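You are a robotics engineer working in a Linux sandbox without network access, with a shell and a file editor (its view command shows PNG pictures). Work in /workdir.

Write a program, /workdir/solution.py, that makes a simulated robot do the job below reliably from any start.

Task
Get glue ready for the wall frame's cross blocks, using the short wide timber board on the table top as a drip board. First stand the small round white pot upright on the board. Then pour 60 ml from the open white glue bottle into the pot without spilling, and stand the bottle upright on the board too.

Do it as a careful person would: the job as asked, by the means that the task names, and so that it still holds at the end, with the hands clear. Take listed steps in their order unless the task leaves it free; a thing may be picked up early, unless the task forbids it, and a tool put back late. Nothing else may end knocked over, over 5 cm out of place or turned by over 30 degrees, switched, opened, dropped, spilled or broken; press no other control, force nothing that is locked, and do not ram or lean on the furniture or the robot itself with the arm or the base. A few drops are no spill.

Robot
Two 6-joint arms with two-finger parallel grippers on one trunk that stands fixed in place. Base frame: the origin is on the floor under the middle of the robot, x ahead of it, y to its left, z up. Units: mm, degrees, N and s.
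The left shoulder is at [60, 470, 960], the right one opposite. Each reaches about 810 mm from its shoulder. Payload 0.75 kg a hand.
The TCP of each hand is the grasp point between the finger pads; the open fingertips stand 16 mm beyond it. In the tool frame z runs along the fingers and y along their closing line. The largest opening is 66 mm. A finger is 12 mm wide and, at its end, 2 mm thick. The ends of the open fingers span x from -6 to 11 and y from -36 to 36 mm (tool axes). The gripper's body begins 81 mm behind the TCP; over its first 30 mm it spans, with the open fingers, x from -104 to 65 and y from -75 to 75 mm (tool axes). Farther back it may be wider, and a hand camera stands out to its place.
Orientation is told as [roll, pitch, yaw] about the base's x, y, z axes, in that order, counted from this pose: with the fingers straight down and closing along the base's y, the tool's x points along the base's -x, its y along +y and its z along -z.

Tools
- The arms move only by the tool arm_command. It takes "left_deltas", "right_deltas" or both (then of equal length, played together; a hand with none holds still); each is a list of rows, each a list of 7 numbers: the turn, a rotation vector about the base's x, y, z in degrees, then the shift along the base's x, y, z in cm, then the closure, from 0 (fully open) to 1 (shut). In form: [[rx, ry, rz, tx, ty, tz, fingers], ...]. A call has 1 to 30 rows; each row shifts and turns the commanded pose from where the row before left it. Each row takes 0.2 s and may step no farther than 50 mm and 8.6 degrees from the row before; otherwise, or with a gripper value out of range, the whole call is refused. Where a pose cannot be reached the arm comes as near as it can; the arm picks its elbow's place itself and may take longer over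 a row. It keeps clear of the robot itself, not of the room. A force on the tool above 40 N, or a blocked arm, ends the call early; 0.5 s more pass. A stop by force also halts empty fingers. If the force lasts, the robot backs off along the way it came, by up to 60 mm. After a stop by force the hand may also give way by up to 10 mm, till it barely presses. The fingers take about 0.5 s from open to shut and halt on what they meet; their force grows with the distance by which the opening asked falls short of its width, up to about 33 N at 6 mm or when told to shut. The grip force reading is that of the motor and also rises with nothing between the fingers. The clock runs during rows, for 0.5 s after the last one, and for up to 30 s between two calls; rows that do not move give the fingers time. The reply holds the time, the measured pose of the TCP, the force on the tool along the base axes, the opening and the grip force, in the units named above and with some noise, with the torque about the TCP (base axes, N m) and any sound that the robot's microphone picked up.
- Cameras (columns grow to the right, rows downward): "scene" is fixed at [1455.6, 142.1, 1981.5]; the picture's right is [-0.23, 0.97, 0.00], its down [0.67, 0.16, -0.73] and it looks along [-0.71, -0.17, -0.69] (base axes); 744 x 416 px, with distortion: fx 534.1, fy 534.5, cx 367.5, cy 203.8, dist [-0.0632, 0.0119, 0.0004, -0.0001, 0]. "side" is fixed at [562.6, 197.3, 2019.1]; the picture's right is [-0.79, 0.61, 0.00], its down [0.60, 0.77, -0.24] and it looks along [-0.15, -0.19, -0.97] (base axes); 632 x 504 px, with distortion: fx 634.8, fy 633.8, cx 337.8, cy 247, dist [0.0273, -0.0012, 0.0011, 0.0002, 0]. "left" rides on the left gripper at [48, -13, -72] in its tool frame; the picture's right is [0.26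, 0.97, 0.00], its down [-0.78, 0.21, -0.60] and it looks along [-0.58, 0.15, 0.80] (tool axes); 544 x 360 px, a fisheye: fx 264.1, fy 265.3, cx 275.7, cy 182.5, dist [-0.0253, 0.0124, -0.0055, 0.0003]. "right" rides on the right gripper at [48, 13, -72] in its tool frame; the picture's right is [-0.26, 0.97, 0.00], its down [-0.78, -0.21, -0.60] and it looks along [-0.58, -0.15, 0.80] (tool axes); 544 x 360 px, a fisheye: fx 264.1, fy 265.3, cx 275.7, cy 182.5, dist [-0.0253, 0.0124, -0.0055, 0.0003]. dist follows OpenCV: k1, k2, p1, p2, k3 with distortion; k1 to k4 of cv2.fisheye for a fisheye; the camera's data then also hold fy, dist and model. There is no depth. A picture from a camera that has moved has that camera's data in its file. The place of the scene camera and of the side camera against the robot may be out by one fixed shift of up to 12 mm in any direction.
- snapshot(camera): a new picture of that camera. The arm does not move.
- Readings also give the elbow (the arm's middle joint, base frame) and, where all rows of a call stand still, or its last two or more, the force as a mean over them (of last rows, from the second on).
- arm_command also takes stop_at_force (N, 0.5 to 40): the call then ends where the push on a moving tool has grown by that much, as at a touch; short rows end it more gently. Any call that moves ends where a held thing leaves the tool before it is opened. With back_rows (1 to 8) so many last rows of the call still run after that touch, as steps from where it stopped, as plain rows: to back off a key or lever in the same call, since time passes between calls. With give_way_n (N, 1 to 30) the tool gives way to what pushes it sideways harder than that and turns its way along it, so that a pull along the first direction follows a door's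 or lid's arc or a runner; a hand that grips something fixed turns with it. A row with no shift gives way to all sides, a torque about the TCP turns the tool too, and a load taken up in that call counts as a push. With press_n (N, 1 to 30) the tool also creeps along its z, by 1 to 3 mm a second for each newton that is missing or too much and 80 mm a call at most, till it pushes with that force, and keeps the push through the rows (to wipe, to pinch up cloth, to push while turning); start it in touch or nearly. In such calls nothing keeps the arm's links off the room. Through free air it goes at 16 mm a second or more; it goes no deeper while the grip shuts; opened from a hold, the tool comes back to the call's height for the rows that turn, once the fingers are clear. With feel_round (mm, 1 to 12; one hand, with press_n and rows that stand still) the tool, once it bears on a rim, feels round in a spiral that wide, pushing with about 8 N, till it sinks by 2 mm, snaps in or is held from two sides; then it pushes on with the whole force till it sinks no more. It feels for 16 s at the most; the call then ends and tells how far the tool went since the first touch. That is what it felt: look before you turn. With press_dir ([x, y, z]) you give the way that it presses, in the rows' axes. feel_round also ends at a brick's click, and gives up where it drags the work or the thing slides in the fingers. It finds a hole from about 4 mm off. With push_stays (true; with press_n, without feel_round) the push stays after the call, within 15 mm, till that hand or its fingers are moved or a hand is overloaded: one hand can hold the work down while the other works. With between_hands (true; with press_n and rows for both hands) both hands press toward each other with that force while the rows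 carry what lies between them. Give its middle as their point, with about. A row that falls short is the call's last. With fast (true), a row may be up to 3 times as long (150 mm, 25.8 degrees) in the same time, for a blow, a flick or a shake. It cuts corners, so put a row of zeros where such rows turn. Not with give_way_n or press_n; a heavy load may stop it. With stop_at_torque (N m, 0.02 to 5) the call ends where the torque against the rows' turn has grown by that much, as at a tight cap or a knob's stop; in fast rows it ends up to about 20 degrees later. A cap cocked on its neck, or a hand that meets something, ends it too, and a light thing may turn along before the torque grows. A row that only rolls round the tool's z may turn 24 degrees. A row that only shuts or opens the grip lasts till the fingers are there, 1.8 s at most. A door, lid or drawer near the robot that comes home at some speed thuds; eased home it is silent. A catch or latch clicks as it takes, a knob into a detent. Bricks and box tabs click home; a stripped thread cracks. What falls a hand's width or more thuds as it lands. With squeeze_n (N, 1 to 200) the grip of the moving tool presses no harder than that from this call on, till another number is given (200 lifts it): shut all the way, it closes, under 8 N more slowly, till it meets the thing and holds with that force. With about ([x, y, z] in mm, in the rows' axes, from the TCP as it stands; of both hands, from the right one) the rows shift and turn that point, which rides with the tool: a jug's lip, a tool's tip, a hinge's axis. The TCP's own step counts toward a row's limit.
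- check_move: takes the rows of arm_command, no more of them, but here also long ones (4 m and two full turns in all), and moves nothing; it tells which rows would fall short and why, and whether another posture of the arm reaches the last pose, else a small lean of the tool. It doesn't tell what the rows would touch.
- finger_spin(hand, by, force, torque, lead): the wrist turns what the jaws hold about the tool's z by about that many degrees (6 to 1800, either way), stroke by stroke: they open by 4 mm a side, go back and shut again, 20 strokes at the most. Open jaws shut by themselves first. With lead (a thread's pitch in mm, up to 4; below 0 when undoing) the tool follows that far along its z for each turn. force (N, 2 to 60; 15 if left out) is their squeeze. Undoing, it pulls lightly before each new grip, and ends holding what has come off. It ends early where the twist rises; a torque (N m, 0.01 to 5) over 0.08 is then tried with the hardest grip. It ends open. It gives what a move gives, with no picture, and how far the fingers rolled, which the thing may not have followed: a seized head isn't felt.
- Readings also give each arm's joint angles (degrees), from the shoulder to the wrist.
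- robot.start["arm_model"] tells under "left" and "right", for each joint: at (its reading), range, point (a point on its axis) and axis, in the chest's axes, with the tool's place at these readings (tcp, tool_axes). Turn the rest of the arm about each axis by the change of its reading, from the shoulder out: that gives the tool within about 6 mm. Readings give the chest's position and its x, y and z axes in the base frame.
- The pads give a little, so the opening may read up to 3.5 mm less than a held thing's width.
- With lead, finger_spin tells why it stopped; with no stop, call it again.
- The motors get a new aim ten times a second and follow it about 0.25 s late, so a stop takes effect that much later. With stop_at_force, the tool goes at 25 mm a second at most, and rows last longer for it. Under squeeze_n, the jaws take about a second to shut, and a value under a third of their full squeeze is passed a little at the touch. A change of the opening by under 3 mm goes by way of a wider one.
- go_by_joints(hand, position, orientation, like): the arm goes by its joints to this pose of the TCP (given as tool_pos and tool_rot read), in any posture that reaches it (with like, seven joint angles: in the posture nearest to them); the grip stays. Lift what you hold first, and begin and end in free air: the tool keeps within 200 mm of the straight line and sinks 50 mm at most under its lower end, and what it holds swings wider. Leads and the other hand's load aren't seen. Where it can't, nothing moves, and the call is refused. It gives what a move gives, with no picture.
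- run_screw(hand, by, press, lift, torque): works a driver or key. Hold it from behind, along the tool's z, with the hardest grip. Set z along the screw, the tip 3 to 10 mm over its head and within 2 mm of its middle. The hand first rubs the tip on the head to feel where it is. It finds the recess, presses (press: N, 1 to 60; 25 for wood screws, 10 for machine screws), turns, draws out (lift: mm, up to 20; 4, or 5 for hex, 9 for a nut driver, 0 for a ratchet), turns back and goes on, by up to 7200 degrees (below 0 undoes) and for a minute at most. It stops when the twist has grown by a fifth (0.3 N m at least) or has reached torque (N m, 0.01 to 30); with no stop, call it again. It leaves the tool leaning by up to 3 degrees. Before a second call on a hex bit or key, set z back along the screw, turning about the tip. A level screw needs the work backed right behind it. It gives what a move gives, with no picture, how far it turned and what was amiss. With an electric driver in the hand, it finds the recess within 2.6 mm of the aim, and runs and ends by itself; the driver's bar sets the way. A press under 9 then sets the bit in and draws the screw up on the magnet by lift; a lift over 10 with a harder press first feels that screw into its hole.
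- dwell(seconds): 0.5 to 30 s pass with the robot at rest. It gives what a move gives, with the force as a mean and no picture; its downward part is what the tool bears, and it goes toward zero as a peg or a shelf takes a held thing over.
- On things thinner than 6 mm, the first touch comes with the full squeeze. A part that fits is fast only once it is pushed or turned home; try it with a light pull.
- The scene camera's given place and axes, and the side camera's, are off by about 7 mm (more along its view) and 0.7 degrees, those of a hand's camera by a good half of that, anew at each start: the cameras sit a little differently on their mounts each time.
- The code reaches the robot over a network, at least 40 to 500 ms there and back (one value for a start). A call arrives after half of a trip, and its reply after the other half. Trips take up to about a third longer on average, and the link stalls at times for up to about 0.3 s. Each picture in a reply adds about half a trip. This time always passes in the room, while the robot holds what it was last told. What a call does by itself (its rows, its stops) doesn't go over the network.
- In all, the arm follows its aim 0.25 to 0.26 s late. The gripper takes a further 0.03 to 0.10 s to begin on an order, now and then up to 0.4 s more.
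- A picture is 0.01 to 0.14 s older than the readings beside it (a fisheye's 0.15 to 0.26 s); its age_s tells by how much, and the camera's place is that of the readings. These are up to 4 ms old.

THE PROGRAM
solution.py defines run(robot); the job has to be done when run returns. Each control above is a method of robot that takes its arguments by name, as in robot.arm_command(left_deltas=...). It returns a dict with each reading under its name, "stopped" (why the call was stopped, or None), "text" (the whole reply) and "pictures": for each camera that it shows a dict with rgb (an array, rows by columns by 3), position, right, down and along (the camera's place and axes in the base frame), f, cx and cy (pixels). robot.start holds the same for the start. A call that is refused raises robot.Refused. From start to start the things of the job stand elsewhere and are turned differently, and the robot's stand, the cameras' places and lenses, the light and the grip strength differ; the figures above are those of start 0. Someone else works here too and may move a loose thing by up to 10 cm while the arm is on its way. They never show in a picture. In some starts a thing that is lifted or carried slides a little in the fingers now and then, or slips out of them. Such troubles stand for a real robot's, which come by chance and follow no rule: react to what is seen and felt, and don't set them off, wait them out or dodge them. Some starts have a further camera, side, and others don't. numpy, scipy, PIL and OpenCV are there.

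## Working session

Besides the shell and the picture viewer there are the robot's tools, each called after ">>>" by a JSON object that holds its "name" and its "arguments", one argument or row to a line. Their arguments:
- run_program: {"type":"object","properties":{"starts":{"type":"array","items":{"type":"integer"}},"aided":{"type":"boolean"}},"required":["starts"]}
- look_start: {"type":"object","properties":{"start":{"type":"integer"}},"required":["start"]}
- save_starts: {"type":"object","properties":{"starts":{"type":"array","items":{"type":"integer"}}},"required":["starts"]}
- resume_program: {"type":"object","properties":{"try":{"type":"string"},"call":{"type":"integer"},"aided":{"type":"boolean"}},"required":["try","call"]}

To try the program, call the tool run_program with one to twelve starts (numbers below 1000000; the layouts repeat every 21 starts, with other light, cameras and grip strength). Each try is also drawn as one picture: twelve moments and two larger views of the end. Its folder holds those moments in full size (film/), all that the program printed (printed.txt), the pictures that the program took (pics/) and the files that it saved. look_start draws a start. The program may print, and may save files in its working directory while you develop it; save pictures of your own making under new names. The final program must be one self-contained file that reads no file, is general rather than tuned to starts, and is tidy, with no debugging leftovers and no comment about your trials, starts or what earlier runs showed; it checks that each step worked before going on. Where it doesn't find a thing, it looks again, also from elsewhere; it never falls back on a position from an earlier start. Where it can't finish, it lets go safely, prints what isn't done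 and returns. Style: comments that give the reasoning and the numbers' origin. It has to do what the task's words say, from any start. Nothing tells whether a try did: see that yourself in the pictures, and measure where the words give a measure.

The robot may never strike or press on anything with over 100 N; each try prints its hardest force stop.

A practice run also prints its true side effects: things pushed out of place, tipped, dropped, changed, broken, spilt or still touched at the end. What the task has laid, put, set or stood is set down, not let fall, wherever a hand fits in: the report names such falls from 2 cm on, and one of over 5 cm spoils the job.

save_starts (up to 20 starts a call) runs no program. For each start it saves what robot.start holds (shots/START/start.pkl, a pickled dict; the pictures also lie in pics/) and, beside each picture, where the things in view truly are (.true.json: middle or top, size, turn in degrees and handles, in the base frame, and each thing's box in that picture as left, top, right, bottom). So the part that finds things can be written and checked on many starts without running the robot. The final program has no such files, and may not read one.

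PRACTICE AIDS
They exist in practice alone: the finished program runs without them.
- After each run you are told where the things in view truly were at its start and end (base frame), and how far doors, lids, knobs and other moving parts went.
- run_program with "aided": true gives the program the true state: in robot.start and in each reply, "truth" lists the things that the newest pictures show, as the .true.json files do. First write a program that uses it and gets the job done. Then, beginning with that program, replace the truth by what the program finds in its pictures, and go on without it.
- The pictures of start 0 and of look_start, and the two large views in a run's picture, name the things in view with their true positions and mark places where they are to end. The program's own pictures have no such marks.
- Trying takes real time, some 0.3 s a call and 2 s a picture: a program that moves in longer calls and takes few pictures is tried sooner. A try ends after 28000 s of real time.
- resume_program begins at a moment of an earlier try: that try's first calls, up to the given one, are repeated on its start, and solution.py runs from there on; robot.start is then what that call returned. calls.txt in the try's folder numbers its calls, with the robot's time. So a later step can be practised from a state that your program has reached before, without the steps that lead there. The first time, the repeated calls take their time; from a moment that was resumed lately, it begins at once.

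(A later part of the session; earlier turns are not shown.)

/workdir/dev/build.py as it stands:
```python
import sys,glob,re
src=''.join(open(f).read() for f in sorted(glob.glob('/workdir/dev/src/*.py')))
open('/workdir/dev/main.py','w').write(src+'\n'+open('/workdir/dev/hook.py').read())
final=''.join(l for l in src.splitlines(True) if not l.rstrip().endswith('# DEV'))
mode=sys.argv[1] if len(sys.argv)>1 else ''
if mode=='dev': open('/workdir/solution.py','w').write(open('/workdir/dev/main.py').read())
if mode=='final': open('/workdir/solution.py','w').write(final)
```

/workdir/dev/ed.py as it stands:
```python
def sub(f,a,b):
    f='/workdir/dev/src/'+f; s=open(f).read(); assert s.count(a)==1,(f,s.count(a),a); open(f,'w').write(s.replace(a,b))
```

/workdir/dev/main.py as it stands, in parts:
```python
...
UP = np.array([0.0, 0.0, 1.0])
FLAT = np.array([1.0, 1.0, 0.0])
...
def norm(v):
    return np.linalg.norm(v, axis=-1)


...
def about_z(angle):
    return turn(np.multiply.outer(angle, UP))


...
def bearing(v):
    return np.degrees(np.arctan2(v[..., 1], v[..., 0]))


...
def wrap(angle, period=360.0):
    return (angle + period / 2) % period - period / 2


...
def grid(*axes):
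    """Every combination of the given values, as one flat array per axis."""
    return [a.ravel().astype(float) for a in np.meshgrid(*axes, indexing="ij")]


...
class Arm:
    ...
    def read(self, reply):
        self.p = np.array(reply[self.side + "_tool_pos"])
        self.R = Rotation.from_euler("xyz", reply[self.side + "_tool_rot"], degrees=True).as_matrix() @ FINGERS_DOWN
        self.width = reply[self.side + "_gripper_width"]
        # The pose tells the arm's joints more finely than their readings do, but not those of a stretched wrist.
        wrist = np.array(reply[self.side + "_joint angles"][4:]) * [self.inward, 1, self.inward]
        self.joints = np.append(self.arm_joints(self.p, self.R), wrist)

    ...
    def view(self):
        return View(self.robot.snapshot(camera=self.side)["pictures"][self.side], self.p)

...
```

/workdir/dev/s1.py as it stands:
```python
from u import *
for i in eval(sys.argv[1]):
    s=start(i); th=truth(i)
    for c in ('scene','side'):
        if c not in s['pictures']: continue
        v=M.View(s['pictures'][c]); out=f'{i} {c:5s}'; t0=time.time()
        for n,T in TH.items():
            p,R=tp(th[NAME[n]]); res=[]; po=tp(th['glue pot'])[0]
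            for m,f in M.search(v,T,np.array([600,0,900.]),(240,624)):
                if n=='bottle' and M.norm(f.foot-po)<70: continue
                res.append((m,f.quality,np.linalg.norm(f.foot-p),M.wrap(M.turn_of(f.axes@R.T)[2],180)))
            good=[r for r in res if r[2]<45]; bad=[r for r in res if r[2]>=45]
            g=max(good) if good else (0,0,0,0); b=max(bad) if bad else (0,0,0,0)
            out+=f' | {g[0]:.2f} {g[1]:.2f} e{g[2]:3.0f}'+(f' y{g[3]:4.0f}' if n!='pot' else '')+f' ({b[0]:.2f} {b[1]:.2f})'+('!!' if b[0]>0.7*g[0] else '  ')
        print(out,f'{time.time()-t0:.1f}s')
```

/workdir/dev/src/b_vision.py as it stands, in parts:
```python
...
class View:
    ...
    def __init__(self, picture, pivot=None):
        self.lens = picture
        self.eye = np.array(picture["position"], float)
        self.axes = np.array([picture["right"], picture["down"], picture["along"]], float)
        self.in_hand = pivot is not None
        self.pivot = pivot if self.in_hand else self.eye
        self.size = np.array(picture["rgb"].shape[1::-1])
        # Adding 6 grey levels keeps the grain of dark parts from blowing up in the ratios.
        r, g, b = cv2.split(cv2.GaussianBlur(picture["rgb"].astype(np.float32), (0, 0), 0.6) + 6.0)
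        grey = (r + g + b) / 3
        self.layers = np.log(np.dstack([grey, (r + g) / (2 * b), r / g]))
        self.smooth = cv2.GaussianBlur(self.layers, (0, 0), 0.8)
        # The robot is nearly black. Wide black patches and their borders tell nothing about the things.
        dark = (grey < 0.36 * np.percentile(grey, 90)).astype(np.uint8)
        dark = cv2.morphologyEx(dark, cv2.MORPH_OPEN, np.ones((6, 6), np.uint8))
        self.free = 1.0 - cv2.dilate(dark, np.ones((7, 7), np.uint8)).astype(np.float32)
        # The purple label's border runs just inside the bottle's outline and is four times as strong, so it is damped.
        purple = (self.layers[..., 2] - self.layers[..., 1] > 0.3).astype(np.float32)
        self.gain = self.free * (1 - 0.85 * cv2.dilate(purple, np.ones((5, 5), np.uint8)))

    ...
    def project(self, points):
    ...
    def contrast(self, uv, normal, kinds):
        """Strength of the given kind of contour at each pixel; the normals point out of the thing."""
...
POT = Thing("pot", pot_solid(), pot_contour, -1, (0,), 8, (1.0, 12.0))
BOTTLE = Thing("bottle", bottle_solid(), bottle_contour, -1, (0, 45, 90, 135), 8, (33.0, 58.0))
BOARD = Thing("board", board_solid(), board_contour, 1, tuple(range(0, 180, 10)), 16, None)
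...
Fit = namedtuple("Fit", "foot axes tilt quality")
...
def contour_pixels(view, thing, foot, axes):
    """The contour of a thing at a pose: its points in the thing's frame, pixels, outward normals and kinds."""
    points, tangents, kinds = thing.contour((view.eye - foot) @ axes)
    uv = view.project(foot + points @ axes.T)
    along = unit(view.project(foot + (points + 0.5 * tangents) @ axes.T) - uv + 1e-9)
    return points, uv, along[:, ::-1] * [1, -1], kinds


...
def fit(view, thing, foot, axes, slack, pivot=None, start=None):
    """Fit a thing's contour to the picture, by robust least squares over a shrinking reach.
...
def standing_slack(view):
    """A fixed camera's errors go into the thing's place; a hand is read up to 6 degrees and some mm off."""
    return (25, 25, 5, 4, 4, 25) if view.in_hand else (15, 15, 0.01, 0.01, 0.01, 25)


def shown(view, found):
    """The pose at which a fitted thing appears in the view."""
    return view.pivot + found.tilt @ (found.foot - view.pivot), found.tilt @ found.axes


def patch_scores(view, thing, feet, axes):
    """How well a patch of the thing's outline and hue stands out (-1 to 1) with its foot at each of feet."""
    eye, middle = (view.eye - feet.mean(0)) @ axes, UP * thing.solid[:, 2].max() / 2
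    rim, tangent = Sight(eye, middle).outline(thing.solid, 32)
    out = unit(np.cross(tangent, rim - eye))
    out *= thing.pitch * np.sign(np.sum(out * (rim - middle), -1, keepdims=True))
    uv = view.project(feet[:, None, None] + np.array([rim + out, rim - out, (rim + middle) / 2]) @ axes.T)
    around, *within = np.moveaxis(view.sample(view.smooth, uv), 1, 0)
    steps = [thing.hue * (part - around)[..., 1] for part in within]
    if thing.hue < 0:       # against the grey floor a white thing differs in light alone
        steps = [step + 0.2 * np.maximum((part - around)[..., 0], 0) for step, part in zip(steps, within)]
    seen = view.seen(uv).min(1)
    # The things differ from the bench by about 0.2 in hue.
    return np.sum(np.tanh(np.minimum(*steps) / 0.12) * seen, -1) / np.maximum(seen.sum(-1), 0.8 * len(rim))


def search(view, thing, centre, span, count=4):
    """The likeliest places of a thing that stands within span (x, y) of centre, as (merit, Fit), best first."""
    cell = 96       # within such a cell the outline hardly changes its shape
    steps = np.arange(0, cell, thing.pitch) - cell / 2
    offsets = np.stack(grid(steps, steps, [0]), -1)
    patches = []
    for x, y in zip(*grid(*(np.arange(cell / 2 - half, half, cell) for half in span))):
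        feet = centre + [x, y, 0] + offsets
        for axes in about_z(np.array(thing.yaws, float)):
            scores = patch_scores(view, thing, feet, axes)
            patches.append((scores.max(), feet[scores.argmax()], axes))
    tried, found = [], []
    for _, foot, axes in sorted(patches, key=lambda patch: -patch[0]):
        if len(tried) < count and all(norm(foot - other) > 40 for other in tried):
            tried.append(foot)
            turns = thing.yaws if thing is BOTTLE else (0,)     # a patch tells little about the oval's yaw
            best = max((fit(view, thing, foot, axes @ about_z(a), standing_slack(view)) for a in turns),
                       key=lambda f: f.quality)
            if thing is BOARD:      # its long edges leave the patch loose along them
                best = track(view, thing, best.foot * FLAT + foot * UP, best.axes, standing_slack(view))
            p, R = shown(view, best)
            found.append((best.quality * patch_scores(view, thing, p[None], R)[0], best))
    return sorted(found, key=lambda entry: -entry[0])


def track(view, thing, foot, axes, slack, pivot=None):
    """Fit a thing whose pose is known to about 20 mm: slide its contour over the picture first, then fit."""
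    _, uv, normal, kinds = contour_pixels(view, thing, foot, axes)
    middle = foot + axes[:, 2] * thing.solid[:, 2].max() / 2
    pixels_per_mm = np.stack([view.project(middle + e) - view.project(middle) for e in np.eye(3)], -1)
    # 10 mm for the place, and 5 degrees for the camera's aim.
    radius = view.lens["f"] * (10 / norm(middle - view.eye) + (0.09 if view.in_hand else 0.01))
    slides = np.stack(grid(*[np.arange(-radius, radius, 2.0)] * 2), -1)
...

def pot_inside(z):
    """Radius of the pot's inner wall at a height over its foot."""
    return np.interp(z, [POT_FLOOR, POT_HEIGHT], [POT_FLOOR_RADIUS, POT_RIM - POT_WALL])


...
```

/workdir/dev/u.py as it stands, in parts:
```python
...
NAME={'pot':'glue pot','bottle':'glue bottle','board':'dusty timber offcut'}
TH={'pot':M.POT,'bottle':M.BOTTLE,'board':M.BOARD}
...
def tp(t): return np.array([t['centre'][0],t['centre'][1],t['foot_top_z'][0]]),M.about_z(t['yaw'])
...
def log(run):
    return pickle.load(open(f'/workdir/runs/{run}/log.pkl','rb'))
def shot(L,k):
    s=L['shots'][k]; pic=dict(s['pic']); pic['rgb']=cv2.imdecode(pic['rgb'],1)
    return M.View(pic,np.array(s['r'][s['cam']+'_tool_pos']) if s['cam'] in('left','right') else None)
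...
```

View /workdir/dev/v.png

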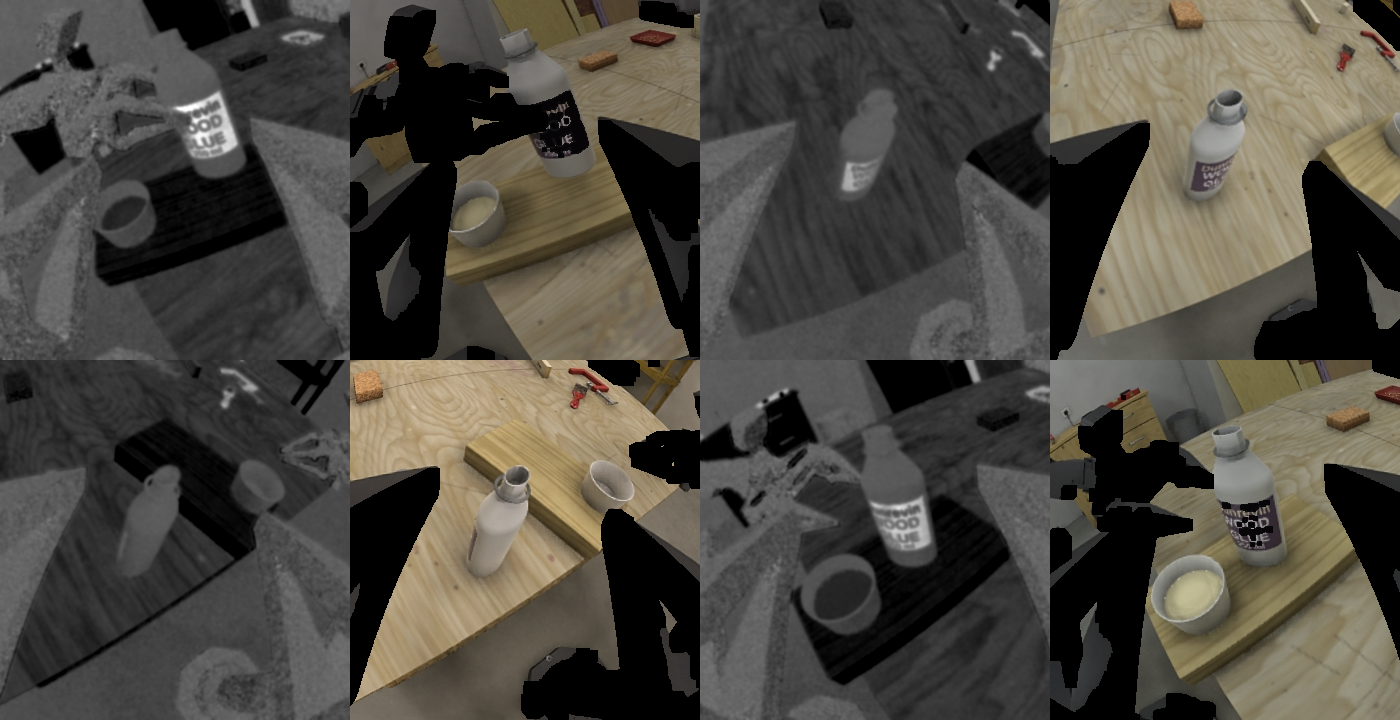

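```bash
cd /workdir/dev; python3 - <<'E'
from ed import sub
sub('b_vision.py',"(self.layers[..., 2] - self.layers[..., 1] > 0.3)","(self.smooth[..., 2] - self.smooth[..., 1] > 0.12)")
sub('b_vision.py',"cv2.dilate(purple, np.ones((5, 5), np.uint8))","cv2.dilate(purple, np.ones((3, 3), np.uint8))")
s=open('src/b_vision.py').read()
a=s.index("    steps = [thing.hue * (part - around)[..., 1] for part in within]"); b=s.index("def pot_inside")
s=s[:a]+'''    steps = [thing.hue * (part - around)[..., 1] for part in within]
    if thing is BOARD:      # a white thing may stand on it
        step = np.where(steps[1] < -0.1, steps[0], np.minimum(*steps)).clip(-0.02)
    else:                   # against the grey floor a white thing differs in light alone
        step = np.minimum(*[step + 0.2 * np.maximum((part - around)[..., 0], 0) for step, part in zip(steps, within)])
    seen = view.seen(uv).min(1)
    # The things differ from the bench by about 0.2 in hue.
    return np.sum(np.tanh(step / 0.12) * seen, -1) / np.maximum(seen.sum(-1), 0.8 * len(rim))


def track(view, thing, foot, axes, slack, pivot=None):
    """Fit a thing whose pose is known to about 25 mm: slide its contour over the picture first, then fit."""
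    _, uv, normal, kinds = contour_pixels(view, thing, foot, axes)
    middle = foot + axes[:, 2] * thing.solid[:, 2].max() / 2
    centre, ray = view.project(middle), middle - view.eye
    pixels_per_mm = np.stack([view.project(middle + e) - centre for e in np.eye(3)], -1)
    # 10 mm for the place, and 5 degrees for a hand camera's aim. Only from close by does the distance show in the size.
    radius = view.lens["f"] * (10 / norm(ray) + (0.09 if view.in_hand else 0.003))
    slides = np.stack(grid(*[np.arange(-radius, radius, 2.0)] * 2), -1)
    fits = []
    for farther in (-0.06, 0.0, 0.06) if view.in_hand else (0.0,):
        strength = view.contrast(centre + (uv - centre) / (1 + farther) + slides[:, None], 1.5 * normal, kinds)
        score = np.mean(strength / (strength + 0.1), 1)
        for _ in range(2):
            slide = slides[score.argmax()]
            score[norm(slides - slide) < 6] = 0
            start = np.linalg.lstsq(pixels_per_mm, slide, rcond=1e-2)[0] + farther * ray
            fits.append(fit(view, thing, foot, axes, slack, pivot, np.append(start, [0, 0, 0])))
    return max(fits, key=lambda f: f.quality)


def search(view, thing, centre, span, guesses=()):
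    """The likeliest places of a thing that stands within span (x, y) of centre, as (merit, Fit), best first."""
    cell = 96       # within such a cell the outline hardly changes its shape
    steps = np.arange(0, cell, thing.pitch) - cell / 2
    offsets = np.stack(grid(steps, steps, [0]), -1)
    patches = []
    for x, y in zip(*grid(*(np.arange(cell / 2 - half, half, cell) for half in span))):
        feet = centre + [x, y, 0] + offsets
        for axes in about_z(np.array(thing.yaws, float)):
            scores = patch_scores(view, thing, feet, axes)
            patches.append((scores.max(), feet[scores.argmax()], axes))
    starts = []
    for score, foot, axes in sorted(patches, key=lambda patch: -patch[0]):
        if score > 0.25 and len(starts) < 4 and all(norm(foot - other) > 40 for other, _ in starts):
            starts.append((foot, axes))
    found, slack = [], standing_slack(view)
    for foot, axes in [*starts, *guesses]:
        best = track(view, thing, foot, axes, slack)
        if thing is not POT and best.quality > 0.15:    # a patch tells little about the oval's yaw, and a long edge slides
            place = best.foot * FLAT + foot * UP
            again = [track(view, thing, place, best.axes @ about_z(a), slack) for a in (thing.yaws if thing is BOTTLE else (0,))]
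            best = max([best, *again], key=lambda f: f.quality)
        p, R = shown(view, best)
        found.append((best.quality * patch_scores(view, thing, p[None], R)[0], best))
    return sorted(found, key=lambda entry: -entry[0])


'''+s[b:]
s=s.replace("(25, 25, 5, 4, 4, 25) if view.in_hand","(25, 25, 10, 4, 4, 25) if view.in_hand")
open('src/b_vision.py','w').write(s)
E
python3 build.py; cat > t.py <<'E'
from u import *
for run,k,n in (('018_start0',21,'board'),('018_start2',31,'board'),('018_start2',32,'board'),('018_start1',46,'board'),('018_start1',44,'board'),('018_start1',45,'board'),('018_start0',17,'bottle'),('018_start2',22,'bottle'),('018_start1',18,'bottle'),('011_start3',15,'bottle'),('018_start2',12,'pot')):
    L=log(run); v=shot(L,k); t=L['shots'][k]['truth'][NAME[n]]; p,R=tp(t); t0=time.time()
    res=M.search(v,TH[n],p+[5,7,0] if v.in_hand else np.array([580.,0,900]),(144,144) if v.in_hand else (288,624))
    print(run,k,n,[(round(float(m),2),round(float(f.quality),2),int(M.norm(f.foot-p)),int(M.wrap(M.bearing(f.axes[:,0])-t['yaw'],180))) for m,f in res],'%.1fs'%(time.time()-t0))
for run,ks in (('018_start1',(40,41,42)),('011_start3',(38,39,40))):
  L=log(run)
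  for k in ks:
    v=shot(L,k); e=[e for e in L['trace'] if e[0]=='fit' and e[1]==k]; b=M.Fit(*e[0][7]); v.pivot,v.eye,v.axes=e[1][4:7]; F=M.Fit(*e[1][7]); tr=L['shots'][k]['truth']
    g=M.track(v,M.BOTTLE,F.foot,F.axes,(12,12,10,5,5,8),pivot=F.foot+[0,0,96]); pv=F.foot+[0,0,96]
    print(run,k,'q %.2f -> %.2f'%(F.quality,g.quality),'rel err',pv+g.tilt@(g.foot+[0,0,84]-pv)-tr['glue bottle']['centre']-(b.foot-tp(tr[NAME['board']])[0]))
E
python3 t.py; python3 s1.py "range(21)" > s1.txt; grep -c '!!' s1.txt; grep '!!' s1.txt; cut -d'|' -f4 s1.txt | awk '{print $1}' | sort | head -3 | paste -s;  cut -d'|' -f3 s1.txt | cut -c1-22 | sort | head -4 | paste -s; tail -1 s1.txt
```

```text
018_start0 21 board [(0.3, 0.44, 11, -1), (0.1, 0.24, 56, 0), (0.03, 0.08, 65, 62), (0.03, 0.08, 26, -84)] 1.2s
018_start2 31 board [(0.18, 0.32, 12, 0), (0.08, 0.19, 85, -20), (0.06, 0.17, 66, 5), (0.06, 0.17, 177, -9)] 1.3s
018_start2 32 board [(0.35, 0.44, 4, 0), (0.35, 0.44, 4, 0), (0.08, 0.15, 133, -8), (0.05, 0.11, 105, -81)] 1.3s
018_start1 46 board [(0.17, 0.34, 20, 3), (0.1, 0.28, 101, -87), (0.07, 0.26, 35, 3), (0.04, 0.12, 117, 88)] 1.1s
018_start1 44 board [(0.31, 0.43, 10, 0), (0.09, 0.2, 545, 19), (0.08, 0.19, 475, -70), (0.05, 0.14, 480, 20)] 1.4s
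018_start1 45 board [(0.32, 0.49, 12, 0), (0.06, 0.16, 478, 20), (0.05, 0.15, 416, -69), (0.03, 0.08, 98, -58)] 1.4s
018_start0 17 bottle [(0.39, 0.46, 11, -1), (0.39, 0.46, 11, -2), (0.08, 0.21, 153, 68), (-0.08, 0.25, 66, 74)] 4.2s
018_start2 22 bottle [(0.27, 0.33, 16, -2), (0.27, 0.33, 16, -2)] 2.3s
018_start1 18 bottle [(0.32, 0.37, 24, 6), (0.31, 0.38, 30, -3), (0.05, 0.18, 123, 72), (-0.03, 0.24, 63, 65)] 4.0s
011_start3 15 bottle [(0.27, 0.36, 25, 2), (0.27, 0.36, 25, 3), (0.01, 0.08, 167, 42), (-0.02, 0.08, 144, -57)] 2.4s
018_start2 12 pot [(0.31, 0.37, 27, 82), (0.04, 0.12, 145, -89), (0.02, 0.09, 187, 84), (-0.05, 0.11, 114, 87)] 0.5s
018_start1 40 q 0.35 -> 0.32 rel err [16.8 37.6  0.7]
018_start1 41 q 0.39 -> 0.36 rel err [16.6 25.7  1.3]
018_start1 42 q 0.38 -> 0.47 rel err [8.3 2.4 6.2]
011_start3 38 q 0.43 -> 0.43 rel err [ 6.1  7.5 -0.2]
011_start3 39 q 0.44 -> 0.44 rel err [ 4.9  8.9 -1.9]
011_start3 40 q 0.45 -> 0.45 rel err [ 6.   5.9 -0.6]
0
0.24	0.27	0.28
 0.15 0.31 e  4 y  -6 	 0.23 0.33 e  9 y  10 	 0.23 0.42 e  7 y  -6 	 0.24 0.34 e 12 y  -1 
20 side  | 0.46 0.49 e  5 (0.05 0.10)   | 0.27 0.33 e  6 y  -4 (0.02 0.10)   | 0.34 0.43 e  6 y   1 (0.11 0.19)   2.9s
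```

```bash
cd /workdir/dev; wc -l src/*.py; cat src/a_head.py; cat src/b_vision.py
```

```text
   95 src/a_head.py
  327 src/b_vision.py
  249 src/c_arm.py
  143 src/d_plan.py
  386 src/e_job.py
 1200 total
"""Stand the pot on the drip board, pour 60 ml of glue into it, stand the bottle beside it.

The fixed cameras tell roughly where things are; the hand cameras then fit each thing's outline from close by.
The right hand carries the pot by its rim and afterwards holds its camera over it, while the left hand tips the
bottle in small steps until the glue's edge on the pot's wall shows 60 ml.

Lengths are in mm, angles in degrees. A pose is a pair (point, rotation matrix) in the base frame.
"""
import itertools
import math
from collections import namedtuple

import cv2
import numpy as np
from scipy.spatial.transform import Rotation

UP = np.array([0.0, 0.0, 1.0])
FLAT = np.array([1.0, 1.0, 0.0])
BENCH_Z = 900.0
DOSE_ML = 60.0

# Sizes of the things, measured in close pictures of them.
BOARD_SIZE = np.array([270.0, 140.0, 38.0])
POT_HEIGHT, POT_RIM, POT_FOOT, POT_WALL = 45.0, 42.0, 36.2, 1.4
POT_FLOOR, POT_FLOOR_RADIUS = 2.0, 33.4     # inside
BOTTLE_HALF = np.array([32.0, 22.5])        # half axes of the oval body
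NECK_HALF = np.array([15.0, 10.6])          # half axes of the oval neck
SHOULDER_Z, NECK_Z, MOUTH_Z = 120.0, 148.0, 168.0
COLLAR_RADIUS, COLLAR_Z = 17.0, 150.0       # the round dark collar under the thread


class Trouble(Exception):
    """A step did not work; it may be tried again."""


# ---------------------------------------------------------------- geometry

def norm(v):
    return np.linalg.norm(v, axis=-1)


def unit(v):
    return v / norm(v)[..., None]


def turn(rotvec):
    """Rotation matrix of a rotation vector, or a stack of them."""
    rotvec = np.asarray(rotvec, float)
    return Rotation.from_rotvec(rotvec.reshape(-1, 3), degrees=True).as_matrix().reshape(rotvec.shape + (3,))


def turn_of(R):
    return Rotation.from_matrix(R).as_rotvec(degrees=True)


def about_z(angle):
    return turn(np.multiply.outer(angle, UP))


def about_y(angle):
    return turn(np.multiply.outer(angle, [0.0, 1.0, 0.0]))


def bearing(v):
    return np.degrees(np.arctan2(v[..., 1], v[..., 0]))


def heading(azimuth):
    return about_z(azimuth)[..., 0]


def wrap(angle, period=360.0):
    return (angle + period / 2) % period - period / 2


def lean(axis):
    """Angle of a unit vector from the vertical."""
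    return np.degrees(np.arccos(np.clip(axis[..., 2], -1.0, 1.0)))


def tool_axes(azimuth, down, roll=0.0):
    """Fingers toward azimuth and so many degrees under level; at roll 0 they close level, camera underneath."""
    return about_z(azimuth) @ about_y(np.add(down, 90.0)) @ about_z(roll)


def over(value, limit, scale):
    """Cost that is nil up to a limit and reaches 1 at limit + scale; a negative scale makes it a lower limit."""
    return np.maximum((value - limit) / scale, 0.0) ** 2


def grid(*axes):
    """Every combination of the given values, as one flat array per axis."""
    return [a.ravel().astype(float) for a in np.meshgrid(*axes, indexing="ij")]


# ---------------------------------------------------------------- pictures

# Kinds of contour: the thing is paler or yellower than what lies behind it, any step, a thin bright or dark line.
PALE, YELLOW, STEP, BRIGHT_LINE, DARK_LINE = range(5)


class View:
    """A picture with its camera. Colours are kept as logarithms of ratios, so that light and colour cast cancel."""

    def __init__(self, picture, pivot=None):
        self.lens = picture
        self.eye = np.array(picture["position"], float)
        self.axes = np.array([picture["right"], picture["down"], picture["along"]], float)
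        self.in_hand = pivot is not None
        self.pivot = pivot if self.in_hand else self.eye
        self.size = np.array(picture["rgb"].shape[1::-1])
        # Adding 6 grey levels keeps the grain of dark parts from blowing up in the ratios.
        r, g, b = cv2.split(cv2.GaussianBlur(picture["rgb"].astype(np.float32), (0, 0), 0.6) + 6.0)
        grey = (r + g + b) / 3
        self.layers = np.log(np.dstack([grey, (r + g) / (2 * b), r / g]))
        self.smooth = cv2.GaussianBlur(self.layers, (0, 0), 0.8)
        # The robot is nearly black. Wide black patches and their borders tell nothing about the things.
        dark = (grey < 0.36 * np.percentile(grey, 90)).astype(np.uint8)
        dark = cv2.morphologyEx(dark, cv2.MORPH_OPEN, np.ones((6, 6), np.uint8))
        self.free = 1.0 - cv2.dilate(dark, np.ones((7, 7), np.uint8)).astype(np.float32)
        # The purple label's border runs just inside the bottle's outline and is four times as strong, so it is damped.
        purple = (self.smooth[..., 2] - self.smooth[..., 1] > 0.12).astype(np.float32)
        self.gain = self.free * (1 - 0.85 * cv2.dilate(purple, np.ones((3, 3), np.uint8)))

    def level(self, tilt):
        """Take out the tilt that upright things show in this picture: it is the error of the hand's reading."""
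        self.eye = self.pivot + (self.eye - self.pivot) @ tilt
        self.axes = self.axes @ tilt

    def project(self, points):
        x, y, z = np.moveaxis((points - self.eye) @ self.axes.T, -1, 0)
        lens, k = self.lens, self.lens["dist"]
        if lens["model"] == "fisheye":
            r = np.hypot(x, y) + 1e-9
            t = np.minimum(np.arctan2(r, z), 1.5)
            scale = t * (1 + t**2 * (k[0] + t**2 * (k[1] + t**2 * (k[2] + t**2 * k[3])))) / r
            u, v = x * scale, y * scale
        else:
            x, y = x / np.maximum(z, 1.0), y / np.maximum(z, 1.0)
            r2 = np.minimum(x * x + y * y, 2.0)
            scale = 1 + r2 * (k[0] + r2 * (k[1] + r2 * k[4]))
            u = x * scale + 2 * k[2] * x * y + k[3] * (r2 + 2 * x * x)
            v = y * scale + k[2] * (r2 + 2 * y * y) + 2 * k[3] * x * y
        return np.stack([lens["cx"] + lens["f"] * u, lens["cy"] + lens["fy"] * v], -1)

    @staticmethod
    def sample(image, uv):
        rows = uv.reshape(len(uv), -1, 2).astype(np.float32)
        values = cv2.remap(image, rows, None, cv2.INTER_LINEAR, borderMode=cv2.BORDER_REPLICATE)
        return values.reshape(uv.shape[:-1] + image.shape[2:])

    def within(self, uv):
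        return np.all((uv > 2) & (uv < self.size - 3), -1)

    def seen(self, uv):
        return self.sample(self.free, uv) * self.within(uv)

    def contrast(self, uv, normal, kinds):
        """Strength of the given kind of contour at each pixel; the normals point out of the thing."""
        step = self.sample(self.layers, uv + normal) - self.sample(self.layers, uv - normal)
        light, yellow, red = np.moveaxis(step, -1, 0)
        # Shadows change the light but not the colour, so light counts for less.
        sided = np.where(kinds == PALE, yellow, -yellow) + 0.15 * np.abs(light)
        strength = np.where(kinds == STEP, np.sqrt(0.3 * light**2 + yellow**2 + 2 * red**2), sided)
        if np.any(kinds >= BRIGHT_LINE):
            here, a, b = (self.sample(self.layers, uv + k * normal)[..., 0] for k in (0, 2, -2))
            line = np.where(kinds == BRIGHT_LINE, 1, -1) * (here - (a + b) / 2) - 0.25 * np.abs(a - b)
            strength = np.where(kinds >= BRIGHT_LINE, line, strength)
        return np.maximum(strength, 0.0) * self.sample(self.gain, uv) * self.within(uv)


# ---------------------------------------------------------------- the things' outlines

def oval(half_axes, z, count=64):
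    t = np.arange(count) * 2 * np.pi / count
    return np.column_stack([np.stack([np.cos(t), np.sin(t)], -1) * half_axes, np.full(count, z)])


class Sight:
    """Outlines of convex solids as seen from an eye; everything is in the thing's own frame."""

    def __init__(self, eye, middle):
        along = unit(middle - eye)
        right = unit(np.cross(along, [0.01, 0.02, 1.0]))
        self.eye, self.axes = eye, np.array([right, np.cross(along, right), along])

    def flat(self, points):
        d = (points - self.eye) @ self.axes.T
        return (1000 * d[:, :2] / np.maximum(d[:, 2:], 1.0)).astype(np.float32)

    def outline(self, solid, count):
        """Evenly spaced points round the silhouette, and their tangents."""
        uv = self.flat(solid)
        order = cv2.convexHull(uv, returnPoints=False)[:, 0]
        order = np.append(order, order[0])
        run = np.append(0, np.cumsum(norm(np.diff(uv[order], axis=0))))
        at = (np.arange(count) + 0.5) * run[-1] / count
        i = np.searchsorted(run, at) - 1
        edge = solid[order[i + 1]] - solid[order[i]]
        return solid[order[i]] + ((at - run[i]) / (run[i + 1] - run[i]))[:, None] * edge, unit(edge)

    def beside(self, points, solid):
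        """Which points lie outside the silhouette of a solid."""
        hull = cv2.convexHull(self.flat(solid))
        return np.array([cv2.pointPolygonTest(hull, (float(u), float(v)), False) < 0 for u, v in self.flat(points)])


def joined(*parts):
    """One contour (points, tangents, kinds) from parts given as (outline, which points to keep, kind)."""
    pieces = [(points[keep], tangents[keep], np.full(len(points), kind)[keep]) for (points, tangents), keep, kind in parts]
    return [np.concatenate(column) for column in zip(*pieces)]


def pot_solid():
    return np.vstack([oval(POT_RIM, POT_HEIGHT), oval(POT_FOOT, 0.0)])


def bottle_solid():
    return np.vstack([oval(BOTTLE_HALF, 0.0), oval(BOTTLE_HALF, SHOULDER_Z), oval(NECK_HALF, NECK_Z)])


def board_solid():
    return np.array(list(itertools.product((-0.5, 0.5), (-0.5, 0.5), (0.0, 1.0)))) * BOARD_SIZE


def pot_contour(eye):
    sight = Sight(eye, UP * POT_HEIGHT / 2)
    whole = sight.outline(pot_solid(), 72)
    rim = sight.outline(oval(POT_RIM - POT_WALL / 2, POT_HEIGHT), 72)
    # The outer wall takes the wood's colour by reflection, so only the top is reliably paler than the wood.
    top = whole[0][:, 2] > POT_HEIGHT - 1
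    near = rim[0] @ (unit(eye) * FLAT) > 5
    return joined((whole, top, PALE), (whole, ~top, STEP), (rim, near, BRIGHT_LINE))


def bottle_contour(eye):
    sight = Sight(eye, UP * MOUTH_Z / 2)
    body, neck = bottle_solid(), np.vstack([oval(NECK_HALF, NECK_Z), oval(NECK_HALF, MOUTH_Z)])
    collar = oval(COLLAR_RADIUS, COLLAR_Z)
    wide, narrow, band = sight.outline(body, 100), sight.outline(neck, 36), sight.outline(collar, 36)
    parts = [(wide, sight.beside(wide[0], np.vstack([neck, collar])), STEP),
             (narrow, sight.beside(narrow[0], np.vstack([body, collar])), STEP),
             (band, band[0] @ (eye * FLAT) > 0, DARK_LINE)]
    if eye[2] > MOUTH_Z + 20:
        parts.append((sight.outline(oval(NECK_HALF - 0.5, MOUTH_Z), 36), slice(None), BRIGHT_LINE))
    return joined(*parts)


def board_contour(eye):
    sight, solid = Sight(eye, UP * BOARD_SIZE[2] / 2), board_solid()
    whole, top = sight.outline(solid, 100), sight.outline(solid[1::2], 100)
    inner = ~sight.beside(top[0] * [1.03, 1.05, 1.0], solid)
    return joined((whole, slice(None), YELLOW), (top, inner, STEP))


# hue: 1 if yellower than the bench, -1 if paler. yaws, pitch: steps of the search, fine enough for fit() to take over.
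# grip_widths: what the opening reads with the thing in the fingers.
Thing = namedtuple("Thing", "name solid contour hue yaws pitch grip_widths")
POT = Thing("pot", pot_solid(), pot_contour, -1, (0,), 8, (1.0, 12.0))
BOTTLE = Thing("bottle", bottle_solid(), bottle_contour, -1, (0, 45, 90, 135), 8, (33.0, 58.0))
BOARD = Thing("board", board_solid(), board_contour, 1, tuple(range(0, 180, 10)), 16, None)

# foot, axes: the thing's pose. tilt: the turn about the view's pivot by which it appears displaced.
# quality: the share of its contour that lies on a clear edge.
Fit = namedtuple("Fit", "foot axes tilt quality")


# ---------------------------------------------------------------- finding the things

def contour_pixels(view, thing, foot, axes):
    """The contour of a thing at a pose: its points in the thing's frame, pixels, outward normals and kinds."""
    points, tangents, kinds = thing.contour((view.eye - foot) @ axes)
    uv = view.project(foot + points @ axes.T)
    along = unit(view.project(foot + (points + 0.5 * tangents) @ axes.T) - uv + 1e-9)
    return points, uv, along[:, ::-1] * [1, -1], kinds


def nearest_edges(view, uv, normal, kinds, reach):
    """For each contour pixel, how far along its normal the likeliest edge lies, and a weight for that edge."""
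    s = np.arange(-2 * reach - 1, 2 * reach + 1.01, 0.5)
    strength = view.contrast(uv + s[:, None, None] * normal, normal, kinds)
    inner = strength[1:-1]
    # The wood's grain makes steps of up to about 0.06; true contours make 0.1 and more.
    worth = (inner / (inner + 0.12))**2 * np.exp(-0.5 * (s[1:-1, None] / reach)**2)
    worth *= (inner >= strength[:-2]) & (inner >= strength[2:])
    i, j = worth.argmax(0) + 1, np.arange(len(uv))
    a, b, c = strength[i - 1, j], strength[i, j], strength[i + 1, j]
    offset = s[i] + 0.25 * np.clip((a - c) / np.minimum(a - 2 * b + c, -1e-6), -1, 1)
    return offset, (b / (b + 0.06))**2 * (worth.max(0) > 0) * view.seen(uv)


def fit(view, thing, foot, axes, slack, pivot=None, start=None):
    """Fit a thing's contour to the picture, by robust least squares over a shrinking reach.

    The unknowns are its shift (x, y, z), a tilt (about x, y) about the pivot, and a turn about its own axis.
    slack holds their expected sizes, start a first guess of them.
    """
    pivot = view.pivot if pivot is None else pivot
    slack = np.array(slack, float)
    x = np.zeros(6) if start is None else np.array(start, float)

    def apparent(x):
        tilt = turn([x[3], x[4], 0.0])
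        return pivot + tilt @ (foot + x[:3] - pivot), tilt @ axes @ about_z(x[5])

    for reach in (4, 3, 3, 2, 2, 1.5, 1, 1, 1):
        points, uv, normal, kinds = contour_pixels(view, thing, *apparent(x))
        offset, weight = nearest_edges(view, uv, normal, kinds, reach)
        nudged = (apparent(x + dx) for dx in 0.05 * np.eye(6))
        J = np.stack([np.sum((view.project(p + points @ R.T) - uv) * normal, -1) / 0.05 for p, R in nudged], -1)
        step = np.zeros(6)
        for _ in range(4):
            w = weight / (reach**2 + 4 * (offset - J @ step)**2)
            step = np.linalg.solve(J.T @ (J * w[:, None]) + np.diag(slack**-2), J.T @ (w * offset) - x / slack**2)
        x += step
    # A contour that is mostly hidden must not pass on the strength of the little that shows.
    quality = np.sum(weight * np.exp(-0.5 * (offset - J @ step)**2)) / max(view.seen(uv).sum(), 0.6 * len(uv))
    return Fit(foot + x[:3], axes @ about_z(x[5]), turn([x[3], x[4], 0.0]), quality)


def standing_slack(view):
    """A fixed camera's errors go into the thing's place; a hand is read up to 6 degrees and some mm off."""
    return (25, 25, 10, 4, 4, 25) if view.in_hand else (15, 15, 0.01, 0.01, 0.01, 25)


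def shown(view, found):
    """The pose at which a fitted thing appears in the view."""
    return view.pivot + found.tilt @ (found.foot - view.pivot), found.tilt @ found.axes


def patch_scores(view, thing, feet, axes):
    """How well a patch of the thing's outline and hue stands out (-1 to 1) with its foot at each of feet."""
    eye, middle = (view.eye - feet.mean(0)) @ axes, UP * thing.solid[:, 2].max() / 2
    rim, tangent = Sight(eye, middle).outline(thing.solid, 32)
    out = unit(np.cross(tangent, rim - eye))
    out *= thing.pitch * np.sign(np.sum(out * (rim - middle), -1, keepdims=True))
    uv = view.project(feet[:, None, None] + np.array([rim + out, rim - out, (rim + middle) / 2]) @ axes.T)
    around, *within = np.moveaxis(view.sample(view.smooth, uv), 1, 0)
    steps = [thing.hue * (part - around)[..., 1] for part in within]
    if thing is BOARD:      # a white thing may stand on it
        step = np.where(steps[1] < -0.1, steps[0], np.minimum(*steps)).clip(-0.02)
    else:                   # against the grey floor a white thing differs in light alone
        step = np.minimum(*[step + 0.2 * np.maximum((part - around)[..., 0], 0) for step, part in zip(steps, within)])
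    seen = view.seen(uv).min(1)
    # The things differ from the bench by about 0.2 in hue.
    return np.sum(np.tanh(step / 0.12) * seen, -1) / np.maximum(seen.sum(-1), 0.8 * len(rim))


def track(view, thing, foot, axes, slack, pivot=None):
    """Fit a thing whose pose is known to about 25 mm: slide its contour over the picture first, then fit."""
    _, uv, normal, kinds = contour_pixels(view, thing, foot, axes)
    middle = foot + axes[:, 2] * thing.solid[:, 2].max() / 2
    centre, ray = view.project(middle), middle - view.eye
    pixels_per_mm = np.stack([view.project(middle + e) - centre for e in np.eye(3)], -1)
    # 10 mm for the place, and 5 degrees for a hand camera's aim. Only from close by does the distance show in the size.
    radius = view.lens["f"] * (10 / norm(ray) + (0.09 if view.in_hand else 0.003))
    slides = np.stack(grid(*[np.arange(-radius, radius, 2.0)] * 2), -1)
    fits = []
    for farther in (-0.06, 0.0, 0.06) if view.in_hand else (0.0,):
        strength = view.contrast(centre + (uv - centre) / (1 + farther) + slides[:, None], 1.5 * normal, kinds)
        score = np.mean(strength / (strength + 0.1), 1)
        for _ in range(2):
            slide = slides[score.argmax()]
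            score[norm(slides - slide) < 6] = 0
            start = np.linalg.lstsq(pixels_per_mm, slide, rcond=1e-2)[0] + farther * ray
            fits.append(fit(view, thing, foot, axes, slack, pivot, np.append(start, [0, 0, 0])))
    return max(fits, key=lambda f: f.quality)


def search(view, thing, centre, span, guesses=()):
    """The likeliest places of a thing that stands within span (x, y) of centre, as (merit, Fit), best first."""
    cell = 96       # within such a cell the outline hardly changes its shape
    steps = np.arange(0, cell, thing.pitch) - cell / 2
    offsets = np.stack(grid(steps, steps, [0]), -1)
    patches = []
    for x, y in zip(*grid(*(np.arange(cell / 2 - half, half, cell) for half in span))):
        feet = centre + [x, y, 0] + offsets
        for axes in about_z(np.array(thing.yaws, float)):
            scores = patch_scores(view, thing, feet, axes)
            patches.append((scores.max(), feet[scores.argmax()], axes))
    starts = []
    for score, foot, axes in sorted(patches, key=lambda patch: -patch[0]):
        if score > 0.25 and len(starts) < 4 and all(norm(foot - other) > 40 for other, _ in starts):
            starts.append((foot, axes))
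    found, slack = [], standing_slack(view)
    for foot, axes in [*starts, *guesses]:
        best = track(view, thing, foot, axes, slack)
        if thing is not POT and best.quality > 0.15:    # a patch tells little about the oval's yaw, and a long edge slides
            place = best.foot * FLAT + foot * UP
            again = [track(view, thing, place, best.axes @ about_z(a), slack) for a in (thing.yaws if thing is BOTTLE else (0,))]
            best = max([best, *again], key=lambda f: f.quality)
        p, R = shown(view, best)
        found.append((best.quality * patch_scores(view, thing, p[None], R)[0], best))
    return sorted(found, key=lambda entry: -entry[0])


def pot_inside(z):
    """Radius of the pot's inner wall at a height over its foot."""
    return np.interp(z, [POT_FLOOR, POT_HEIGHT], [POT_FLOOR_RADIUS, POT_RIM - POT_WALL])


def glue_volume(view, foot):
    """Millilitres in the pot that stands at foot, from where the cream glue meets its white far wall."""
    toward = heading(bearing(foot - view.eye) + np.linspace(-60, 60, 41))
    # Each track runs from the middle of the floor to the wall, and up it. Negative heights stand for the floor.
    height = np.arange(-25.0, POT_HEIGHT - 3, 0.25)
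    z = np.maximum(height, POT_FLOOR)
    radius = pot_inside(z) + np.minimum(height - POT_FLOOR, 0)
    uv = view.project(foot + toward[:, None] * radius[:, None] + z[:, None] * UP)
    hue = view.sample(view.layers, uv)[..., 1]
    hue -= np.median(hue[:, height > POT_HEIGHT - 10])
    glue = np.percentile(hue, 90)
    if glue < 0.1:          # glue is about 0.25 yellower than the wall
        return 0.0
    # The edge is where the most glue lies below and the least above.
    edge = np.mean(np.sort(height[np.cumsum(hue - glue / 2, axis=1).argmax(1)])[10:-10]) - 0.6
    if edge < POT_FLOOR:    # a puddle that has not reached the wall: too little to measure
        return 1.0
    low, high = pot_inside(POT_FLOOR), pot_inside(edge)
    return max(math.pi * (edge - POT_FLOOR) * (low**2 + low * high + high**2) / 3000, 1.0)
```

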